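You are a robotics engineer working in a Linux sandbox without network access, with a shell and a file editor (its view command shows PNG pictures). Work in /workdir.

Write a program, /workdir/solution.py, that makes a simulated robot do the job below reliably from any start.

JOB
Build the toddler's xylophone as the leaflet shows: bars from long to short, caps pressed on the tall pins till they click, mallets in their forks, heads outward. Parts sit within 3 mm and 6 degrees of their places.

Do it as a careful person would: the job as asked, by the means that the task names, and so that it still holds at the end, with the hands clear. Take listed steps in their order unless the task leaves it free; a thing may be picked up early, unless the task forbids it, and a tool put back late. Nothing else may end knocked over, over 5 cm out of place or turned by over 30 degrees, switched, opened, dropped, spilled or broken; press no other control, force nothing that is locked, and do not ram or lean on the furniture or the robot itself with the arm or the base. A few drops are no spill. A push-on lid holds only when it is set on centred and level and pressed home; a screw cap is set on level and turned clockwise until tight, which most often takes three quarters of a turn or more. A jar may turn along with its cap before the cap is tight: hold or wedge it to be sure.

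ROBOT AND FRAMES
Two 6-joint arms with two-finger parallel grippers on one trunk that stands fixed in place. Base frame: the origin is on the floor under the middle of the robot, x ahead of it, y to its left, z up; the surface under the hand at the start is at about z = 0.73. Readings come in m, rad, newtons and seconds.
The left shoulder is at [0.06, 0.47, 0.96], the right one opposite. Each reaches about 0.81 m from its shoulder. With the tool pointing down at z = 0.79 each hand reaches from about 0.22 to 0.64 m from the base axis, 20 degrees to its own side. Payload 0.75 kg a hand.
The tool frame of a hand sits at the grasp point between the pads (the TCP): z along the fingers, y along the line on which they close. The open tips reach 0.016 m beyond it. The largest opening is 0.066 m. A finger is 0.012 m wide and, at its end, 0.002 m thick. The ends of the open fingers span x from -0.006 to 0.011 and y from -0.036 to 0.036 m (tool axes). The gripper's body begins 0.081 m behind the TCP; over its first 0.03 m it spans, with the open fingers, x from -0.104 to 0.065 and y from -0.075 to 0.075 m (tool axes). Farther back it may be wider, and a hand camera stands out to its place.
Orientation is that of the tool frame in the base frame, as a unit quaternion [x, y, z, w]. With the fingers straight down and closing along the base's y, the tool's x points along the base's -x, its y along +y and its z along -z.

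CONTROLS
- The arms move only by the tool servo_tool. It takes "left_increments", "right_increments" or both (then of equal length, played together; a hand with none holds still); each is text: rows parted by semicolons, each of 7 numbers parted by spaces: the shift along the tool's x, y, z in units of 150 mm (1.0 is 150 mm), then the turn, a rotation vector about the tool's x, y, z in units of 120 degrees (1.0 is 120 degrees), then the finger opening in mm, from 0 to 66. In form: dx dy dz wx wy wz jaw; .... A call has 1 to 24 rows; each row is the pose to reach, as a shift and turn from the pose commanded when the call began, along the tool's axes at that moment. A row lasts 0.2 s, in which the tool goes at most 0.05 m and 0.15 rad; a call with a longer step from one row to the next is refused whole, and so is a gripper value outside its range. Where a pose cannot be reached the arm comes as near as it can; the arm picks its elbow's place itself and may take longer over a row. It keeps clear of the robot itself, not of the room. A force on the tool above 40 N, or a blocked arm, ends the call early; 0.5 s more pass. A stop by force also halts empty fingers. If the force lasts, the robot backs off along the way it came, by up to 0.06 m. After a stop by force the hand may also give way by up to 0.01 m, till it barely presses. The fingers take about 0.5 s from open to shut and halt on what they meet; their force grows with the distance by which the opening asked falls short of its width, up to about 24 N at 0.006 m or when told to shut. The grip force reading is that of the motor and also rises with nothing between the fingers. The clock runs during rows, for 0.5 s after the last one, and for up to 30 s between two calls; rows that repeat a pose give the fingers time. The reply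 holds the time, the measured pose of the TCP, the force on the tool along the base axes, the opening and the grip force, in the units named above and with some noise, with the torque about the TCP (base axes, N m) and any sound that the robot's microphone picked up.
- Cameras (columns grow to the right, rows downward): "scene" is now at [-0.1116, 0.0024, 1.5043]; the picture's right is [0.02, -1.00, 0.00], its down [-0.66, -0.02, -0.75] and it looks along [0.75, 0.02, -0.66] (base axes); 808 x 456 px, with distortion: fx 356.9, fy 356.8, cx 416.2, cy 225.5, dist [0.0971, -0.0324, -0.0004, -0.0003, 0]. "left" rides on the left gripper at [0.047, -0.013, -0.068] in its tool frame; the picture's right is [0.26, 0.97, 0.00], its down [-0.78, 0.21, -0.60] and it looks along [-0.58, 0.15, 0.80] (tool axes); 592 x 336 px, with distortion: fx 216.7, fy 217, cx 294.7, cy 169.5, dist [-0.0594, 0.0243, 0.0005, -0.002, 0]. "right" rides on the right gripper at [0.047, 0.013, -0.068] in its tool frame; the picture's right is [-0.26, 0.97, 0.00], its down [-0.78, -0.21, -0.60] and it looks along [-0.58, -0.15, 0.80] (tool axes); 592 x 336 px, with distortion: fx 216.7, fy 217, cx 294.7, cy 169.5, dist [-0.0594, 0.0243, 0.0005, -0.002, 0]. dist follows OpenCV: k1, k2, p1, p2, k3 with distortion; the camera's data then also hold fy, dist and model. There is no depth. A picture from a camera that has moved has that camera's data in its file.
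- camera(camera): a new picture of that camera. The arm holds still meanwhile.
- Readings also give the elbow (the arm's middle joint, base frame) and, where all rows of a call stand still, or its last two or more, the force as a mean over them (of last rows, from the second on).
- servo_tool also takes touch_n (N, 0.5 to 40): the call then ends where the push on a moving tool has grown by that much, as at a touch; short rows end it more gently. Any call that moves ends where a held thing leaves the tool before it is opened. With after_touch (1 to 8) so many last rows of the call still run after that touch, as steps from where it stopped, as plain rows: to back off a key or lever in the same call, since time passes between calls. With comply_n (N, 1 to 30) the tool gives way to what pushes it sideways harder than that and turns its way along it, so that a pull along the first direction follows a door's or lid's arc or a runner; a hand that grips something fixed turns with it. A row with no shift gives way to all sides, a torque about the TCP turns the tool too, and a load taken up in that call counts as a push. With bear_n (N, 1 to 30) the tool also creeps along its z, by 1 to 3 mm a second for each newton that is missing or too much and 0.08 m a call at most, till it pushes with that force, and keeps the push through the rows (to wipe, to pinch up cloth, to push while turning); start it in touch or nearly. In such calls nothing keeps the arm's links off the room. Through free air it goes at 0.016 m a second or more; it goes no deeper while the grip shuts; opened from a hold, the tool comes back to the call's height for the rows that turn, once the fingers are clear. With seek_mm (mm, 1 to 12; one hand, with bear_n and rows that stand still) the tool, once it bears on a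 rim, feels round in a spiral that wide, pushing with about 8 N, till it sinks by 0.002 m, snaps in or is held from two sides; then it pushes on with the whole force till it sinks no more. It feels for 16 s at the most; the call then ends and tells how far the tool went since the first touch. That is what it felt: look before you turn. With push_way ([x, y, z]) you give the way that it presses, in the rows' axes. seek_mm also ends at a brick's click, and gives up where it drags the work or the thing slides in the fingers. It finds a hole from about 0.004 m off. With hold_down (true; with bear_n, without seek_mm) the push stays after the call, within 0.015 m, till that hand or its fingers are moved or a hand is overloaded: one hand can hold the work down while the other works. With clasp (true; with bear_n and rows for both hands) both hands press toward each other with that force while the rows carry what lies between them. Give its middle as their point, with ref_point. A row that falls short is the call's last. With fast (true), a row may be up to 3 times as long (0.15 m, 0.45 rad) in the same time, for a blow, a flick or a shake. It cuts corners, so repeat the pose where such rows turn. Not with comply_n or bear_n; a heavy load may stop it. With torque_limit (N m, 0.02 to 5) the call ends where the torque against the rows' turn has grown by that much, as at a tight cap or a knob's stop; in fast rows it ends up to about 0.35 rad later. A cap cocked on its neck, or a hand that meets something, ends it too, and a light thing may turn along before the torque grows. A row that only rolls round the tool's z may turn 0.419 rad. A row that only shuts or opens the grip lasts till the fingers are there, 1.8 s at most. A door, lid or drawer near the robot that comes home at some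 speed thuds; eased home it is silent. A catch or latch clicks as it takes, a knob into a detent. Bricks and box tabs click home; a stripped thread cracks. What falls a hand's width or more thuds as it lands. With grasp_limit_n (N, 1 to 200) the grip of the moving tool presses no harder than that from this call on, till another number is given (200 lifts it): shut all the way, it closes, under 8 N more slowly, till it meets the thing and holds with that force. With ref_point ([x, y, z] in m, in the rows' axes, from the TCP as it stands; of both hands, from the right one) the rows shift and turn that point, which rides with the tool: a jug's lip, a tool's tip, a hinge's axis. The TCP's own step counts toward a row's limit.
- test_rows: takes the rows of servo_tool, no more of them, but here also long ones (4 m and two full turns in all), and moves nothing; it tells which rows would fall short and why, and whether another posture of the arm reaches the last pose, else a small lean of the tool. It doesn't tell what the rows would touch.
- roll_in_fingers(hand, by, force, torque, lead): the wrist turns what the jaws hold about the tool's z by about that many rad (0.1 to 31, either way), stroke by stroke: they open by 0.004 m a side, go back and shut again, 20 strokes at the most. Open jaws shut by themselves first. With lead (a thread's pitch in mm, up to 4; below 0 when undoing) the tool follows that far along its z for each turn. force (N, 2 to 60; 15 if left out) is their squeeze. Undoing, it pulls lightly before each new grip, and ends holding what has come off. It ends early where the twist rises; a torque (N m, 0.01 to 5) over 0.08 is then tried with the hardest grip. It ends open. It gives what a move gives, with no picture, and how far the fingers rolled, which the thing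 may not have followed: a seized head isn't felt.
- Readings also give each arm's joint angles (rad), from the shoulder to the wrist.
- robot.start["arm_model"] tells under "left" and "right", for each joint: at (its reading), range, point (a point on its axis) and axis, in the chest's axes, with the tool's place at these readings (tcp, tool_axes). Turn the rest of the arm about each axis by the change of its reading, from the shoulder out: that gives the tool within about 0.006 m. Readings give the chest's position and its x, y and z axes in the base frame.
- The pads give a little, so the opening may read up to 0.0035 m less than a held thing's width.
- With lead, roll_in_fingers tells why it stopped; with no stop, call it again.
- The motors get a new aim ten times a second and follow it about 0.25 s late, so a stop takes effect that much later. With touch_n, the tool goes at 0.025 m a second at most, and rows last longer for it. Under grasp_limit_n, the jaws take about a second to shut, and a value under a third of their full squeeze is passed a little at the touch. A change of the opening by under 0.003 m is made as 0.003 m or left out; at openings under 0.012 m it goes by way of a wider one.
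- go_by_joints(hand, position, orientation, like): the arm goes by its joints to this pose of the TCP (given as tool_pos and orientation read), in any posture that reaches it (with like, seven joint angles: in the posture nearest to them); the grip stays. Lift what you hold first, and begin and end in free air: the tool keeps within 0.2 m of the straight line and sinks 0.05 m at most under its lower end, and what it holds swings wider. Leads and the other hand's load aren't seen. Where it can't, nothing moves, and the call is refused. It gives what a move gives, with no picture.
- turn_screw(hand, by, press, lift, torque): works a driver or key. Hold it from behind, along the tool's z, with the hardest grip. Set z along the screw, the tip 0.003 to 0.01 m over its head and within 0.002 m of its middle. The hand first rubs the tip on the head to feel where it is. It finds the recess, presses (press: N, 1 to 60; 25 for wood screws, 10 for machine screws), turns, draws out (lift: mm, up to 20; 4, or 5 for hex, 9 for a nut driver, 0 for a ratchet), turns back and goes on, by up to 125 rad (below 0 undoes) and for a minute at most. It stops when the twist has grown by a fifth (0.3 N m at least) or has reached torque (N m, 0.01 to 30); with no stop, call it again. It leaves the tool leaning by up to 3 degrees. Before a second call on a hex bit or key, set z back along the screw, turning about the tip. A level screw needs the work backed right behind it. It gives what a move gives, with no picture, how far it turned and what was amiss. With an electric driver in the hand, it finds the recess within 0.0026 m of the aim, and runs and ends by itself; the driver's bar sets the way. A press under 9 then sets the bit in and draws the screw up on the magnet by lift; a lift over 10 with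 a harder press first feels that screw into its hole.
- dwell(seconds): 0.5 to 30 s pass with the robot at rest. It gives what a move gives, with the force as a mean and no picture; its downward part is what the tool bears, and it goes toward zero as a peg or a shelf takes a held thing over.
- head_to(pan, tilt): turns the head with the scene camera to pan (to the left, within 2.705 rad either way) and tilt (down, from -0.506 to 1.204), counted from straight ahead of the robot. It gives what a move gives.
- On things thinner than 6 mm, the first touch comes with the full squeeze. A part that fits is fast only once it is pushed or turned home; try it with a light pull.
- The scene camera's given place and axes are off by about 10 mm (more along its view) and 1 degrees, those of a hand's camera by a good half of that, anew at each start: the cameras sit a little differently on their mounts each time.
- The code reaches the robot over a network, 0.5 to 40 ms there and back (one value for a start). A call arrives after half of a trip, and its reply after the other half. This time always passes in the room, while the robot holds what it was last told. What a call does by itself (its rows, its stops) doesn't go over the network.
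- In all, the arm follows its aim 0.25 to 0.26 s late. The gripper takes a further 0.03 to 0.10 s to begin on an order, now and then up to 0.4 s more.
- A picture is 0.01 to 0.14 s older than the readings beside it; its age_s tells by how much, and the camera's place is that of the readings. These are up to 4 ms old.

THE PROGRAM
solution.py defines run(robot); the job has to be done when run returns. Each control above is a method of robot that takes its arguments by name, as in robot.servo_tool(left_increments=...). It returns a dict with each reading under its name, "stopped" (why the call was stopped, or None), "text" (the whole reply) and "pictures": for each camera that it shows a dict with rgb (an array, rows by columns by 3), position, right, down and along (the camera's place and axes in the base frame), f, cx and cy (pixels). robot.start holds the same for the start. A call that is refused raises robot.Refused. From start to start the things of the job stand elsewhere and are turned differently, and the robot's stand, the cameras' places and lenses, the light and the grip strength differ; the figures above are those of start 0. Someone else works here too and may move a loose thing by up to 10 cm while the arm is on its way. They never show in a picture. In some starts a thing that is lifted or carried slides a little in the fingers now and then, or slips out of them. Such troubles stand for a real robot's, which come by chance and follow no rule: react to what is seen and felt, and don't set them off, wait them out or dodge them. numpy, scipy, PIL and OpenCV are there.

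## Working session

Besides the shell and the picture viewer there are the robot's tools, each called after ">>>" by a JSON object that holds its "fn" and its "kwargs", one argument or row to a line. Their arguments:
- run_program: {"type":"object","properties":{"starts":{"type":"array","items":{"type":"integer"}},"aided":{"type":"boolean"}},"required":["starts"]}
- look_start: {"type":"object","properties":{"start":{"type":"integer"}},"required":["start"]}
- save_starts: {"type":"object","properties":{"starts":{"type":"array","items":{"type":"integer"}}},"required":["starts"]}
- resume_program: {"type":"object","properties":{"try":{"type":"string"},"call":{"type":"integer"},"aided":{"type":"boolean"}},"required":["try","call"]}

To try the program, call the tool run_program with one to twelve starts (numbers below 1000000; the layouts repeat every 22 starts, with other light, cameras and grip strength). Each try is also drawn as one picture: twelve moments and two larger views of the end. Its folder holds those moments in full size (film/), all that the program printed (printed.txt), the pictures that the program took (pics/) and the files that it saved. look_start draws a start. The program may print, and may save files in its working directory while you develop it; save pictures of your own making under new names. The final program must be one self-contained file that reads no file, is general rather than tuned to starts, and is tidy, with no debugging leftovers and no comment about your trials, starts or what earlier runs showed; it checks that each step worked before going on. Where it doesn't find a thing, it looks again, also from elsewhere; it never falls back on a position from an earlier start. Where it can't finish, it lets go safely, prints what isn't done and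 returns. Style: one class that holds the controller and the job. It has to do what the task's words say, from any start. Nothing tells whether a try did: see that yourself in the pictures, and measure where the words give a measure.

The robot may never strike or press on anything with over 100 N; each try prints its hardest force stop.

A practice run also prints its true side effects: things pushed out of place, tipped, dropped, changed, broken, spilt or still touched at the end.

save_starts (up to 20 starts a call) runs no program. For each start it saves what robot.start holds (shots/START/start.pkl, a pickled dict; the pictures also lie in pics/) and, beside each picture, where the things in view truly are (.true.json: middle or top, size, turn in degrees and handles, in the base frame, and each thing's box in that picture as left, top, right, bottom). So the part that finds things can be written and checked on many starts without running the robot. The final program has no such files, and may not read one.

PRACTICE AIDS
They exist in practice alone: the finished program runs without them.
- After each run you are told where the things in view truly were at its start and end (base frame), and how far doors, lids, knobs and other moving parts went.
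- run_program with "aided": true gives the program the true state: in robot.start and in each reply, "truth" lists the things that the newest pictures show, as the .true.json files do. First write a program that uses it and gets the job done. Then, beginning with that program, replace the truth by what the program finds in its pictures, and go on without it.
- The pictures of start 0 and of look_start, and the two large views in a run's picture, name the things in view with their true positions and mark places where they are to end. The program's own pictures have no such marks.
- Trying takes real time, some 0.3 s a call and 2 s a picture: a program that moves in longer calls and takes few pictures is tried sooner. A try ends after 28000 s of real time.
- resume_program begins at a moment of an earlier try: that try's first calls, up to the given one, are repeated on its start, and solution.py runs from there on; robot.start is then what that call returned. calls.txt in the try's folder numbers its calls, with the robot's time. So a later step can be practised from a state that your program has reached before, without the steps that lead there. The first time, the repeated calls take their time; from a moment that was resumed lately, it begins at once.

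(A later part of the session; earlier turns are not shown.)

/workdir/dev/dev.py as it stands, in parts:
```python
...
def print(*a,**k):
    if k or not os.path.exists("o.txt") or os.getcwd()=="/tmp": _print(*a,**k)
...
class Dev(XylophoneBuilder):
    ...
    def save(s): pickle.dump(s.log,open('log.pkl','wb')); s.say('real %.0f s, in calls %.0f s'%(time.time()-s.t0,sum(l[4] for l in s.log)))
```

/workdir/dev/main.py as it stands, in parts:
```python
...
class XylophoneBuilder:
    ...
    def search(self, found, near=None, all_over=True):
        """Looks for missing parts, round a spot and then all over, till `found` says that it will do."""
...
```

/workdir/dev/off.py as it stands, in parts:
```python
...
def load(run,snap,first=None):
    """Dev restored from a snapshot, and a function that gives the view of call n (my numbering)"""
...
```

```bash
cd /workdir && sed -n 250,272p runs/045_start146/o.txt | cut -c1-220; cat dev/t54.py; python3 dev/t54.py runs/03[5-9]* runs/04[0-5]* 2>&1 | tail -30
```

```text
407 722   check pink bar [ 460.5 -133.3   26.4  -33.1  -69.3  112. ] d [-0.3  0.   0.4] 1.00 112
407 722 SHOVE pink bar right [ 460.5 -133.3   26.4  -33.1  -69.3  112. ] [ 465.6 -105.4   46.7] az 135 tilt 25 xz 0.42 way [-23.7 -18.4  -0. ] end [ 449.5 -143.7   19.7    0.     0.   138.7]
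409 730   check pink bar [ 460.8 -133.2   26.5  -33.4  -68.7  112.2] d [0.3 0.1 0.1] 0.96 54
417 748   frame 417 0.87 468 [515.3 -35.8   0.2] corr [-0.4 -0.2  0.3] sd [0.1 0.1 0.1]
419 752   frame 419 0.89 434 [515.3 -35.8   0.2] corr [ 0.1  0.  -0.2] sd [0.1 0.1 0.1]
419 752 found pink bar [ 444.1 -144.5   18.9    0.    -0.   163.7] 1.00 129
421 758   check pink bar [ 443.8 -144.9   19.3   -0.     0.   163.8] d [-0.3 -0.3  0.4] 1.00 129
421 758 route pink bar right final cost 1.40 [ 421.3 -138.3   32.1] az -16 tilt 20 xz 0.34 lee 0.52
423 765   check pink bar [ 443.8 -145.1   19.4   -0.3   -0.1  163.6] d [ 0.1 -0.2  0.1] 1.00 117
426 769   check pink bar [ 443.5 -145.2   19.7   -0.1    0.3  163.8] d [-0.4 -0.1  0.3] 1.00 114
428 772   gripped w 23.0 short -0.3 [0.2 0.  0.8]
429 773 route pink bar right final cost 0.23 [ 526.3 -189.7   51.5] az 0 tilt 20 xz 0.34 lee 0.46
431 775   held d [ 1.8  0.6 -0.8] [ 1.1 -8.2 -0.5] 0.60 50
437 787 KEY heard thud
438 787   frame 438 0.83 433 [506.5  61.7  -6.6] corr [-0.   0.1 -1.3] sd [0.1 0.3 0.3]
438 787 SETBACK the frame isn't where it was
438 787 route pink bar right final cost 1.09 [496.6 -91.1  46.6] az -9 tilt 28 xz 0.47 lee 0.35
440 792   held d [-7.1  0.1  8.6] [ -1.4 -17.6   1. ] 0.94 103
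440 792 SETBACK the pink bar sits otherwise in the fingers than it did
441 793 route pink bar right final cost 0.52 [494.4 -91.5  49.5] az -6 tilt 46 xz 0.72 lee 0.37
443 795   held d [ 0.1 -0.  -0. ] [-0.2 -0.1 -0.2] 0.96 105
443 795   frame 443 0.68 183 [506.2  60.7  -6.6] corr [ 0.   0.6 -0.2] sd [0.1 0.2 0.1]
445 798   held d [-0.1 -0.  -0.1] [ 0.1 -0.3  0.1] 0.93 104
import sys,re,numpy as np
np.set_printoptions(suppress=True,precision=1)
for d in sys.argv[1:]:
    prev=None; last=''
    for l in open(d+'/o.txt'):
        m=re.match(r'(\d+) \d+   frame \d+ \S+ \d+ \[(.*?)\]',l)
        if 'route' in l: last=l.strip()[:110]
        if m and int(m[1])>45:
            p=np.array(m[2].split(),float)
            if prev is not None and (np.hypot(*(p-prev)[:2])>1.5 or abs(p-prev)[2]>.6): print(d,m[1],p-prev,'|',last)
            prev=p
runs/037_start106 501 [-4.5 -0.9 -1.2] | 489 828 route cap right final cost 0.27 [ 573.6 -154.    62.7] az 60 tilt 25 xz 0.42 lee 0.36
runs/037_start106 506 [-3.4 -0.9 -1.2] | 489 828 route cap right final cost 0.27 [ 573.6 -154.    62.7] az 60 tilt 25 xz 0.42 lee 0.36
runs/037_start107 634 [-6.2  3.9  0.5] | 632 1050 route mallet left final cost 0.02 [432.6 113.4  36.1] az 66 tilt 28 xz 0.41 lee 0.23
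Traceback (most recent call last):
  File "/workdir/dev/t54.py", line 5, in <module>
    for l in open(d+'/o.txt'):
             ~~~~^^^^^^^^^^^^
FileNotFoundError: [Errno 2] No such file or directory: 'runs/038_start117/o.txt'
```

```bash
cd /workdir && cat src/e_survey.py
```

```text
    # ------------------------------------------------------------ surveying

    def calibrate(self):
        """Measures the cameras' mounts and colours, the arms' offsets and the frame. Returns the views taken."""
        views = []
        self.park("right")
        for hand in HANDS:
            own = [self.look_from(hand, lookout(hand, spot)) for spot in FRAME_LOOKOUTS + SIDE_LOOKOUTS]
            self.find_mount(own[:3])
            views += own
        first_doubt = self.doubt.copy()
        for hand in HANDS:
            own, sighted = [view for view in views if view.hand == hand], []
            for view in own:
                self.cover_fingers(view)
                if self.sight_frame(view, search=not sighted, least=0.75):
                    sighted.append(view)
            if not sighted:
                raise Setback(f"the {hand} camera doesn't find the frame")
            plate = apply(self.frame(), grid(np.arange(-50, -25, 5) * MM, np.arange(-170, 171, 10) * MM, [PLATE_TOP]))
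            colours = [colour_at(view, plate) for view in sighted]
            gain = np.float32(WOOD / np.median([colour for colour in colours if colour is not None], 0))
            self.balance[hand] = self.balance[hand] * gain
            for view in own:
                view.image *= gain
        self.doubt = first_doubt
        for view in views + views[:2]:
            self.sight_frame(view, least=0.7)
        return views

    def find_frame(self, hand):
        """Looks for the frame from above, and from elsewhere if need be. Returns the view that shows it."""
        self.make_room(hand)
        for spot in FRAME_LOOKOUTS[:1] + ((0, 20, 0.42, 0.05, 0.22), (-20, 40, 0.55, 0.2, 0.22)):
            view = self.look_from(hand, lookout(hand, spot))
            if self.sight_frame(view, search=True, least=0.65):
                return view
        raise Setback("the frame can't be found")

    def map_mat(self, spots, colours):
        dark = colours.any(-1) & (colours[..., 2] > 0.75 * colours[..., 0]) & (colours[..., 0] < 0.6 * WOOD[0])
        labels, _ = ndimage.label(ndimage.binary_closing(dark, iterations=8))
        largest = labels == np.argmax(np.bincount(labels.ravel())[1:]) + 1
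        self.mat = box_round(spots[ndimage.binary_opening(dark & largest, np.ones((8, 8)))], TABLE, 0)
        self.mat.half[:2] += MAT_BORDER
        self.furniture = [TRUNK_PLATE, leaflet_box(self.mat)]

    def map_clutter(self, spots, colours):
        """Puts boxes round what else lies on the table beside the mat and before it."""
        on_mat, saturation = apply(inv(self.mat.T), spots), colouring(colours)[2]
        bare = colours.any(-1) & ((abs(on_mat[..., 1]) > self.mat.half[1]) | (on_mat[..., 0] < -self.mat.half[0]))
        for b in self.part_boxes():
            bare &= (abs(apply(inv(b.T), spots)) > b.half + 0.012)[..., :2].any(-1)
        odd = bare & (abs(saturation - np.median(saturation[bare])) > 0.17)
        odd = ndimage.binary_opening(ndimage.binary_closing(odd, iterations=2), np.ones((10, 10)))
        labels, count = ndimage.label(odd)
        for label in range(1, count + 1):
            low = box_round(spots[labels == label], TABLE, 0.03)
            self.furniture += [low, box(low.T, np.maximum(low.half + [-0.02, -0.02, 0.04], 0.01))]

    def missing(self):
        return [part for part in self.parts if self.where(part) is None and part.in_hand is None]

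    def blockers(self, but=None):
        return moved(self.frame(), frame_boxes()) + self.part_boxes(but) + moved(shift(z=-2 * MM), [self.mat])

    def taken(self, part, T, eye):
        """Tells whether what is seen at T from the eye is another part, which is known."""
        spots = [self.where(other)[:3, 3] for other in self.known(part) if other.name == part.name]
        return any(length(np.cross(spot - eye, unit(T[:3, 3] - eye))) < 11 * MM for spot in spots)

    def ways_to_lie(self, part, T, eye):
        """The poses in which a loose part may rest that is seen about at T from the eye."""
        spot = T[:3, 3]
        inside = self.mat.half[:2] - abs(apply(inv(self.mat.T), spot)[:2])
        side = inside.argmin()
        outward = self.mat.T[:3, side] * np.sign(apply(inv(self.mat.T), spot)[side])
        level = flat(0, 0, 0, heading(T)) @ part.rests[0]
        lying = list(part.rests[[0, *range(1, 25, 2)]]) if part.kind == "cap" else [level]
        if part.kind == "mallet":
            lying.append(flat(0, 0, FORK_SEAT, heading(T)))
        if part.kind == "bar":
            lying.append(pose(level[:3, :3] @ about(EX, 90 * DEG), EZ * BAR_WIDTH / 2))
        floors = {self.floor(spot + k * 12 * MM * outward) for k in (-1, 1)}
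        ways = [shift(z=floor) @ way for way in lying for floor in floors]
        extent = abs(outward @ level[:3, :3]) @ part.boxes[0].half
        if part.kind == "bar" and -extent < inside[side] < 8 * MM:
            over = max(-inside[side], 0)
            tipping = about(np.cross(EZ, outward), np.arcsin(-TABLE / (over + extent)))
            ways.append(pose(tipping, np.zeros(3)) @ shift(*over * outward) @ level)

        def sighted(way):
            return pose(way[:3, :3], eye + (spot - eye) * (way[2, 3] - eye[2]) / (spot[2] - eye[2]))

        ways = [sighted(way) for way in ways]
        for bar in self.known() if part.kind == "cap" else ():
            if bar.kind == "bar":
                there, half = self.where(bar), bar.boxes[0].half
                on_top = [sighted(shift(z=there[2, 3] + half[2]) @ way) for way in lying]
                ways += [way for way in on_top if (abs((inv(there) @ way)[:3, 3]) < half + 3 * MM)[:2].all()]
        return ways

    def tumbled(self, view, part, T):
        """Poses for a part that is seen about at T, and may have fallen any way and onto anything."""
        eye, level, boxes = view.T[:3, 3], about(EZ, heading(T)), self.floor_boxes() + self.obstacles(part)
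        height, pitch = grid(np.arange(-4, 70, 3.5) * MM, np.arange(-27, 28, 4.5) * DEG).T
        spots = eye + np.outer((height - eye[2]) / (T[2, 3] - eye[2]), T[:3, 3] - eye)
        _, beside, above = (eye - T[:3, 3]) @ level
        axes = level @ about(EZ, np.arcsin(np.clip(-np.tan(pitch) * beside / above, -1, 1))) @ about(EY, pitch)
        steps = np.linspace(-1, 1, 7) * (7.5 if part.kind == "bar" else 4) * MM
        moves = grid(1.5 * steps, steps, (-3 * DEG, 0, 3 * DEG))
        for way in part.tumbles:
            poses = pose(axes @ way, spots)
            poses = poses[abs(clearances(corners_of(part.boxes), poses, boxes, 5 * MM) + MM) < 3.5 * MM][:, None]
            around = pose(about(EZ, moves[:, 2]) @ poses[..., :3, :3], poses[..., :3, 3] + moves * [1, 1, 0] @ level.T)
            if around.size:
                yield best_placements([view], part.outline, around.reshape(-1, 4, 4), blur=1.3)[0]

    def measure(self, view, part, guess, boxes, reaches=(3, 2, 1.5, 1.5), fallen=False):
        """Fits a loose part that is seen about at the guess. Returns None unless its shape and colour agree."""
        eye = view.T[:3, 3]
        solid = moved(self.frame(), plate_boxes() + rail_boxes()
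                      + [b for place in self.places if place.done for b in moved(place.part.seat, place.part.boxes)])

        def gap(fit, boxes):
            return clearances(corners_of(part.boxes), fit.T[None], boxes)[0]

        def fitted(T, tilt=None):
            rise = 1.2 if part.kind == "cap" and not tilt else 2.5
            tilt = tilt or (0.3 if part.kind == "cap" or abs(T[2, 1:3]).max() > 0.9998 else 2.5)
            covariance = spread_in(T, (8, 8, rise), (tilt, tilt, 10))
            fit = fit_outline([view], part.outline, T, covariance, reaches, boxes=boxes)
            fit.merit, fit.eye = fit.share * min(1, fit.count / 40) ** 0.5 - 0.008 * fit.strain, eye
            if gap(fit, solid) < -8 * MM:
                fit.merit = 0
            return fit

        if self.taken(part, guess, eye):
            return None
        fit = first = fitted(guess)
        if fallen or (first.share > 0.35 and (first.merit < 0.96 or part.kind == "bar")):
            fit = max([first] + [fitted(T) for T in self.ways_to_lie(part, first.T, eye)],
                      key=lambda fit: fit.merit + 0.02 * (fit is first))
        perched = part.kind == "bar" and self.on_frame(fit.T[:3, 3])
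        if fallen and (fit.merit < 0.85 or perched):
            bearing, least = self.floor_boxes() + self.obstacles(part), 0.72 if perched else max(0.72, fit.merit + 0.1)
            others = [other for other in (fitted(T, 6) for T in self.tumbled(view, part, guess))
                      if other.merit > least and abs(gap(other, bearing)) < 7 * MM]
            fit = max(others + [fit] * perched, key=lambda fit: fit.merit * fit.count, default=fit)
        if fit.merit < 0.55 or fit.count < (18 if part.kind == "cap" else 30):
            return None
        if self.taken(part, fit.T, eye) or not looks_like(view, part, fit.T):
            return None
        if part.kind == "cap":
            other = fitted(fit.T @ UPSIDE_DOWN)
            if cap_upset(view, fit.T) or (hole_shown(view, fit.T) is None and other.merit > fit.merit + 0.02):
                fit = other
            nearest = min(self.ways_to_lie(part, fit.T, eye),
                          key=lambda T: length((abs(T[2, 2]) - abs(fit.T[2, 2]), T[2, 3] - fit.T[2, 3])))
            if abs(nearest[2, 3] - fit.T[2, 3]) < 3.5 * MM:
                fit.T[:3, 3] = nearest[:3, 3]
        fit.quality = fit.merit ** 3 * fit.count / (0.3 + length(fit.T[:3, 3] - eye))
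        return fit

    def find_parts(self, views, fallen=False):
        """Looks in the views for the parts that are missing."""
        def vacant(part, T, eye):
            others = [other for other in self.known() if {part.kind, other.kind} != {"cap", "bar"}]
            on_leaflet = shadowed(T[None, :3, 3], eye, [leaflet_box(self.mat)])[0]
            return (0.1 < T[0, 3] < 0.85 and abs(T[1, 3]) < 0.66 and not on_leaflet
                    and all(length((self.where(other) - T)[:3, 3]) > 0.01 for other in others))

        for name in dict.fromkeys(part.name for part in self.missing()):
            wanted = [part for part in self.missing() if part.name == name]
            boxes = self.blockers()
            fits = [self.measure(view, wanted[0], T, boxes, fallen=fallen) for view in views
                    for T in guesses_for(view, wanted[0], self.floor) if vacant(wanted[0], T, view.T[:3, 3])]
            for fit in sorted(filter(None, fits), key=lambda fit: -fit.quality):
                plain = fit.share > 0.72 or not self.on_frame(fit.T[:3, 3])
                new = wanted and vacant(wanted[-1], fit.T, fit.eye) and not self.taken(wanted[-1], fit.T, fit.eye)
                if new and plain:
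                    self.note("found", wanted[-1], fit)
                    wanted.pop().T = fit.T

    def overlook(self, spot, shifted, height=0.17):
        """A hand and a pose from which its camera sees a spot from above."""
        hand = "left" if spot[1] > 0 else "right"
        azimuth, tilt, back = grid(np.arange(-165, 166, 15) * DEG, np.arange(25, 56, 5) * DEG, (0.03, 0.07, 0.11)).T
        ways = leaning(azimuth, tilt)
        poses = pose(ways, np.r_[spot[:2], height] - back[:, None] * unit(ways[:, :, 2] * [1, 1, 0]))
        room = np.minimum(leeway(self.joints_for(hand, poses)), 0.1)
        room -= clearances(np.concatenate([finger_pieces(66 * MM), body_pieces(hand)]), poses, self.furniture) < 0.02
        return hand, poses[np.argmax(room - 0.02 * abs(azimuth - shifted) - 0.05 * abs(tilt - 35 * DEG) - 0.2 * back)]

    def search(self, found, near=None, all_over=True):
        """Looks for missing parts, round a spot and then all over, till `found` says that it will do."""
        steps = (0, 0), (-0.07, 0.06), (0.03, -0.08), (-0.09, -0.06), (0.04, 0.09)
        spots = [] if near is None else list(near[:2] + steps)
        for side in (1, -1) if all_over else ():
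            spots += list(grid((0.38, 0.62), side * np.array([0.08, 0.27, 0.46])) + np.random.uniform(-0.04, 0.04, 2))
        if spots and not found():
            self.find_parts([self.find_frame("left" if spots[0][1] > 0 else "right")], fallen=True)
        for spot in spots:
            if found():
                break
            hand, T = self.overlook(spot, np.random.uniform(-0.8, 0.8))
            self.make_room(hand)
            self.jaw[hand] = 66 * MM
            view = self.look_from(hand, T)
            self.sight_frame(view, least=0.7)
            self.find_parts([view], fallen=True)

    def survey(self):
        views = self.calibrate()
        xs, ys = np.arange(0.26, 0.86, 4 * MM), np.arange(-0.76, 0.76, 4 * MM)
        spots = grid(xs, ys, [0]).reshape(len(xs), len(ys), 3)
        colours = top_view(views, spots)
        self.map_mat(spots, colours)
        self.find_parts(views)
        self.map_clutter(spots, colours)
        self.search(lambda: not self.missing())
        for part in self.parts:
            if part.kind == "mallet" and part.T is not None and part.T[2, 3] > FORK_SEAT - 4 * MM:
                stand = flat(*part.T[:2, 3], 0, heading(part.T) + np.pi / 2)
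                for y in FORK_Y:
                    self.furniture += moved(stand, fork_boxes(0, HEAD_Y - y, 0))
```

```bash
cd /workdir && ls -d runs/*/o.txt | wc -l; python3 dev/t54.py $(ls runs/0[2-4]*/o.txt | xargs -n1 dirname) 2>&1 | awk '{print}' | cut -c1-150 | python3 -c "
import sys,re,numpy as np
for l in sys.stdin:
    m=re.search(r'\[(.*?)\]',l)
    if not m: print(l); continue
    v=np.array(m[1].split(),float)
    if np.hypot(*v[:2])>12: print(l.strip())
"; grep -n "^4[23][0-9]\b" runs/045_start146/calls.txt | cut -c1-200 | head -5; tail -3 runs/045_start146/calls.txt | cut -c1-200
```

```text
164
runs/023_start37 971 [-36.2  -3.    6.6] | 967 1766 route cap left rest [280.   0.  -2.  -0.   0.  30.] cost 2.57 [548.7 194.3  35.1] az -90 tilt 25 x
runs/025_start55 422 [ 49.  119.6 -15.6] | 369 643 route pink bar right final cost 0.05 [ 536.8 -133.    52.6] az -0 tilt 20 xz 0.34 lee 0.37
runs/025_start62 396 [-24.5  57.3   0.7] | 351 621 route pink bar right final cost 0.05 [ 544.3 -188.6   50.9] az 0 tilt 20 xz 0.34 lee 0.45
runs/025_start62 420 [-27.   50.8   9.5] | 351 621 route pink bar right final cost 0.05 [ 544.3 -188.6   50.9] az 0 tilt 20 xz 0.34 lee 0.45
runs/025_start62 457 [ 59.7 122.8  -5.5] | 351 621 route pink bar right final cost 0.05 [ 544.3 -188.6   50.9] az 0 tilt 20 xz 0.34 lee 0.45
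runs/025_start64 120 [-2.9 35.8 -3.4] | 97 165 route orange bar left final cost 0.02 [550.1  74.1  48.6] az -0 tilt 30 xz 0.50 lee 0.23
runs/025_start64 156 [ 0.7 67.4 -5.5] | 97 165 route orange bar left final cost 0.02 [550.1  74.1  48.6] az -0 tilt 30 xz 0.50 lee 0.23
runs/029_start75 707 [-23.7   8.5   1.4] | 687 1132 route mallet left final cost 7.64 [530.7 201.8  25.7] az -83 tilt 30 xz 0.08 lee 0.05
runs/045_start145 645 [-9.2 12.4  1.2] | 612 1027 route orange bar left rest [ 280.     0.    -3.5   -0.    -0.  -135. ] cost 1.01 [283.3   3.3   7.5]
runs/045_start145 660 [-10.7  14.3   1.4] | 612 1027 route orange bar left rest [ 280.     0.    -3.5   -0.    -0.  -135. ] cost 1.01 [283.3   3.3   7
runs/045_start146 438 [-8.8 97.5 -6.8] | 429 773 route pink bar right final cost 0.23 [ 526.3 -189.7   51.5] az 0 tilt 20 xz 0.34 lee 0.46
420:420 758.4 s servo_tool
421:421 758.4 s camera
422:422 765.2 s servo_tool
423:423 765.2 s camera
424:424 766.8 s servo_tool
962 1672.7 s camera
963 1674.5 s servo_tool
964 1676.8 s servo_tool
```

```bash
cd /workdir && cat > dev/t62.py <<'E'
import pickle,numpy as np
np.set_printoptions(precision=3,suppress=True,linewidth=200)
run='runs/045_start146'
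L=pickle.load(open(run+'/log.pkl','rb'))
last=int([l for l in open(run+'/o.txt')][-1].split()[0]); n0=last-len(L)
for n in range(419,440):
    l=L[n-n0-1]; r=l[2]
    if 'right_tool_pos' in r:
        print(n,l[0],round(r['clock'],1),'R',np.array(r['right_tool_pos']),np.array(r['right_contact_force']),r['right_grip_width'],'L',np.array(r['left_tool_pos']),np.array(r['left_contact_force']),r.get('stopped'),[k for k in r if 'sound' in k or 'heard' in k], r.get('heard'))
    else: print(n,l[0],l[1])
E
python3 dev/t62.py; ls runs/045_start146/pics | awk -F_ '$1>=0' | sed -n '150,175p' | tr '\n' ' '
```

```text
419 camera {'camera': 'right'}
420 servo_tool 758.4 R [ 0.417 -0.139  0.838] [-1.1 -2.6  0.3] 0.0655 L [0.361 0.347 1.002] [ 0.4  0.  -0.2] None [] None
421 camera {'camera': 'right'}
422 servo_tool 765.2 R [ 0.412 -0.139  0.833] [-2.7 -2.9  0.4] 0.0328 L [0.361 0.347 1.002] [-0.8  0.1  0.2] None [] None
423 camera {'camera': 'right'}
424 servo_tool 766.8 R [ 0.423 -0.141  0.793] [-0.6 -1.9  1.3] 0.0328 L [0.361 0.347 1.002] [ 0.2 -0.2  0.7] None [] None
425 servo_tool 769.1 R [ 0.424 -0.14   0.785] [ 0.2 -0.1  1. ] 0.0328 L [0.361 0.347 1.002] [-0.3 -0.1 -1. ] None [] None
426 camera {'camera': 'right'}
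427 servo_tool 770.9 R [ 0.423 -0.141  0.771] [-1.4  0.6  1.4] 0.0328 L [0.361 0.347 1.002] [-0.1  0.  -0.8] None [] None
428 servo_tool 771.8 R [ 0.423 -0.142  0.77 ] [-0.6 -1.   2.6] 0.023 L [0.361 0.347 1.002] [-0.6 -0.5 -0.4] None [] None
429 servo_tool 773.3 R [ 0.421 -0.144  0.796] [-0.3 -0.4 -2.6] 0.023 L [0.361 0.347 1.002] [0.5 0.  0.6] None [] None
430 servo_tool 775.1 R [ 0.52  -0.192  0.819] [-3.9 -2.  -5.5] 0.023 L [0.361 0.347 1.002] [0.  0.6 0.5] None [] None
431 camera {'camera': 'right'}
432 servo_tool 777.2 R [ 0.51  -0.191  0.835] [ 0.1  2.  -9.1] 0.023 L [0.361 0.347 1.002] [ 0.5  0.4 -0.4] None [] None
433 servo_tool 779.1 R [ 0.496 -0.084  0.917] [-0.4 -0.8 -8.6] 0.023 L [0.361 0.347 1.002] [ 0.9 -0.4 -0.3] None [] None
434 camera {'camera': 'right'}
435 servo_tool 783.0 R [ 0.415 -0.052  0.94 ] [ 0.3  0.9 -7.1] 0.023 L [0.361 0.347 1.002] [0.5 0.6 0.1] None [] None
436 camera {'camera': 'right'}
437 servo_tool 787.4 R [ 0.551 -0.202  0.953] [3.4 2.7 0.1] 0.023 L [0.361 0.347 1.002] [-0.5  0.4  0.3] None ['heard'] thud
438 camera {'camera': 'right'}
439 servo_tool 791.6 R [ 0.502 -0.095  0.826] [-2.9 -3.3  3.8] 0.023 L [0.361 0.347 1.002] [-0.7  0.1  0.1] None [] None
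275_right.png 280_left.json 280_left.png 283_left.json 283_left.png 294_left.json 294_left.png 296_left.json 296_left.png 299_right.json 299_right.png 302_right.json 302_right.png 309_right.json 309_right.png 316_right.json 316_right.png 320_right.json 320_right.png 323_right.json 323_right.png 327_right.json 327_right.png 329_right.json 329_right.png 335_right.json 
```

```bash
cd /workdir && ls runs/045_start146/pics | grep -E '^(41[0-9]|42[0-9]|43[0-9])_.*png' | tr '\n' ' '; python3 - <<'E'
from PIL import Image, ImageDraw
import glob,os
fs=[f for f in sorted(glob.glob('/workdir/runs/045_start146/pics/*.png')) if 419<=int(os.path.basename(f).split('_')[0])<=440]
print(fs)
W,H=592,336
im=Image.new('RGB',(W*3,H*3))
for k,f in enumerate(fs[:9]):
    a=Image.open(f).convert('RGB'); ImageDraw.Draw(a).text((5,5),os.path.basename(f),fill=(255,255,0)); im.paste(a,(k%3*W,k//3*H))
im.save('/workdir/v/s146_lift.png')
E
```

```text
411_left.png 413_left.png 415_left.png 418_left.png 425_left.png 433_right.png 437_right.png ['/workdir/runs/045_start146/pics/425_left.png', '/workdir/runs/045_start146/pics/433_right.png', '/workdir/runs/045_start146/pics/437_right.png']
```

View /workdir/v/s146_lift.png

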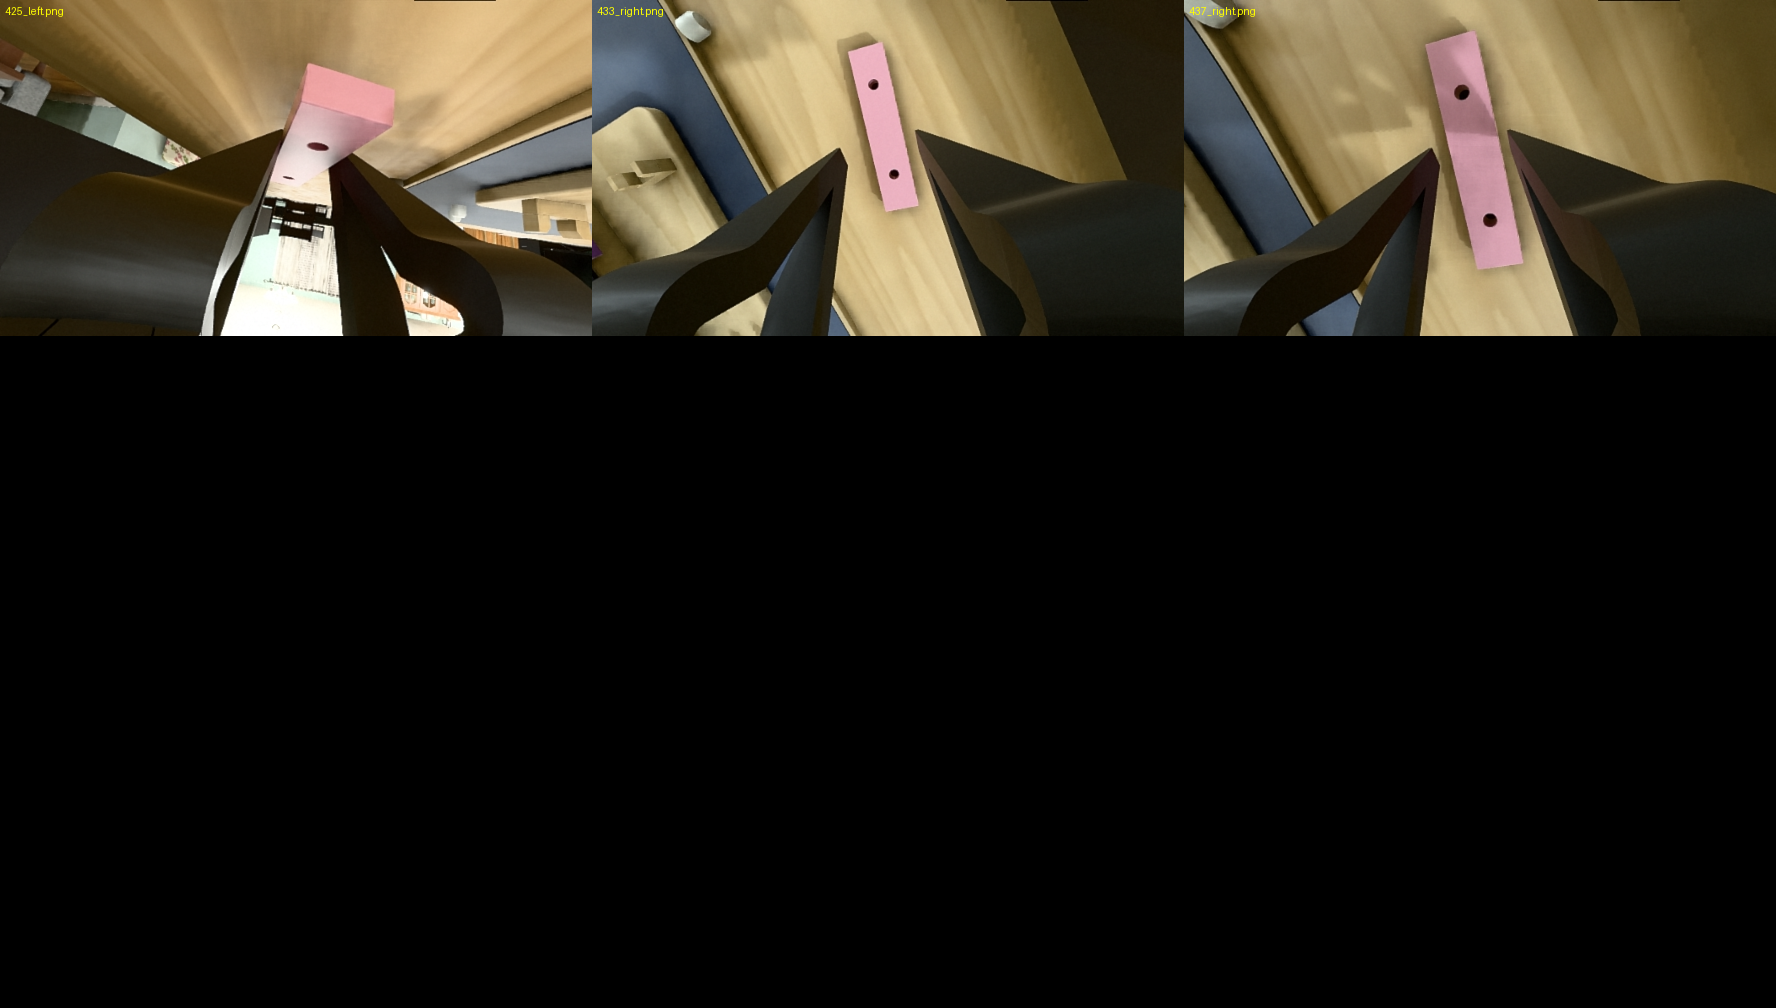

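```bash
cd /workdir && cat > dev/t63.py <<'E'
import pickle,glob,os,sys
from PIL import Image, ImageDraw
run=sys.argv[1]; ns=list(map(int,sys.argv[2:]))
L=pickle.load(open(run+'/log.pkl','rb'))
last=int([l for l in open(run+'/o.txt')][-1].split()[0]); n0=last-len(L)
cams=[n0+i+1 for i,l in enumerate(L) if l[0]=='camera']
files=sorted(glob.glob(run+'/pics/*.png'),key=lambda f:int(os.path.basename(f).split('_')[0]))[-len(cams):]
W,H=592,336
im=Image.new('RGB',(W*3,H*((len(ns)+2)//3)))
for k,n in enumerate(ns):
    a=Image.open(files[cams.index(n)]).convert('RGB'); ImageDraw.Draw(a).text((5,5),str(n),fill=(255,255,0)); im.paste(a,(k%3*W,k//3*H))
im.save('/workdir/v/calls.png')
E
python3 dev/t63.py runs/045_start146 421 423 426 431 434 436 438 440 443
```

```text
(no output)
```

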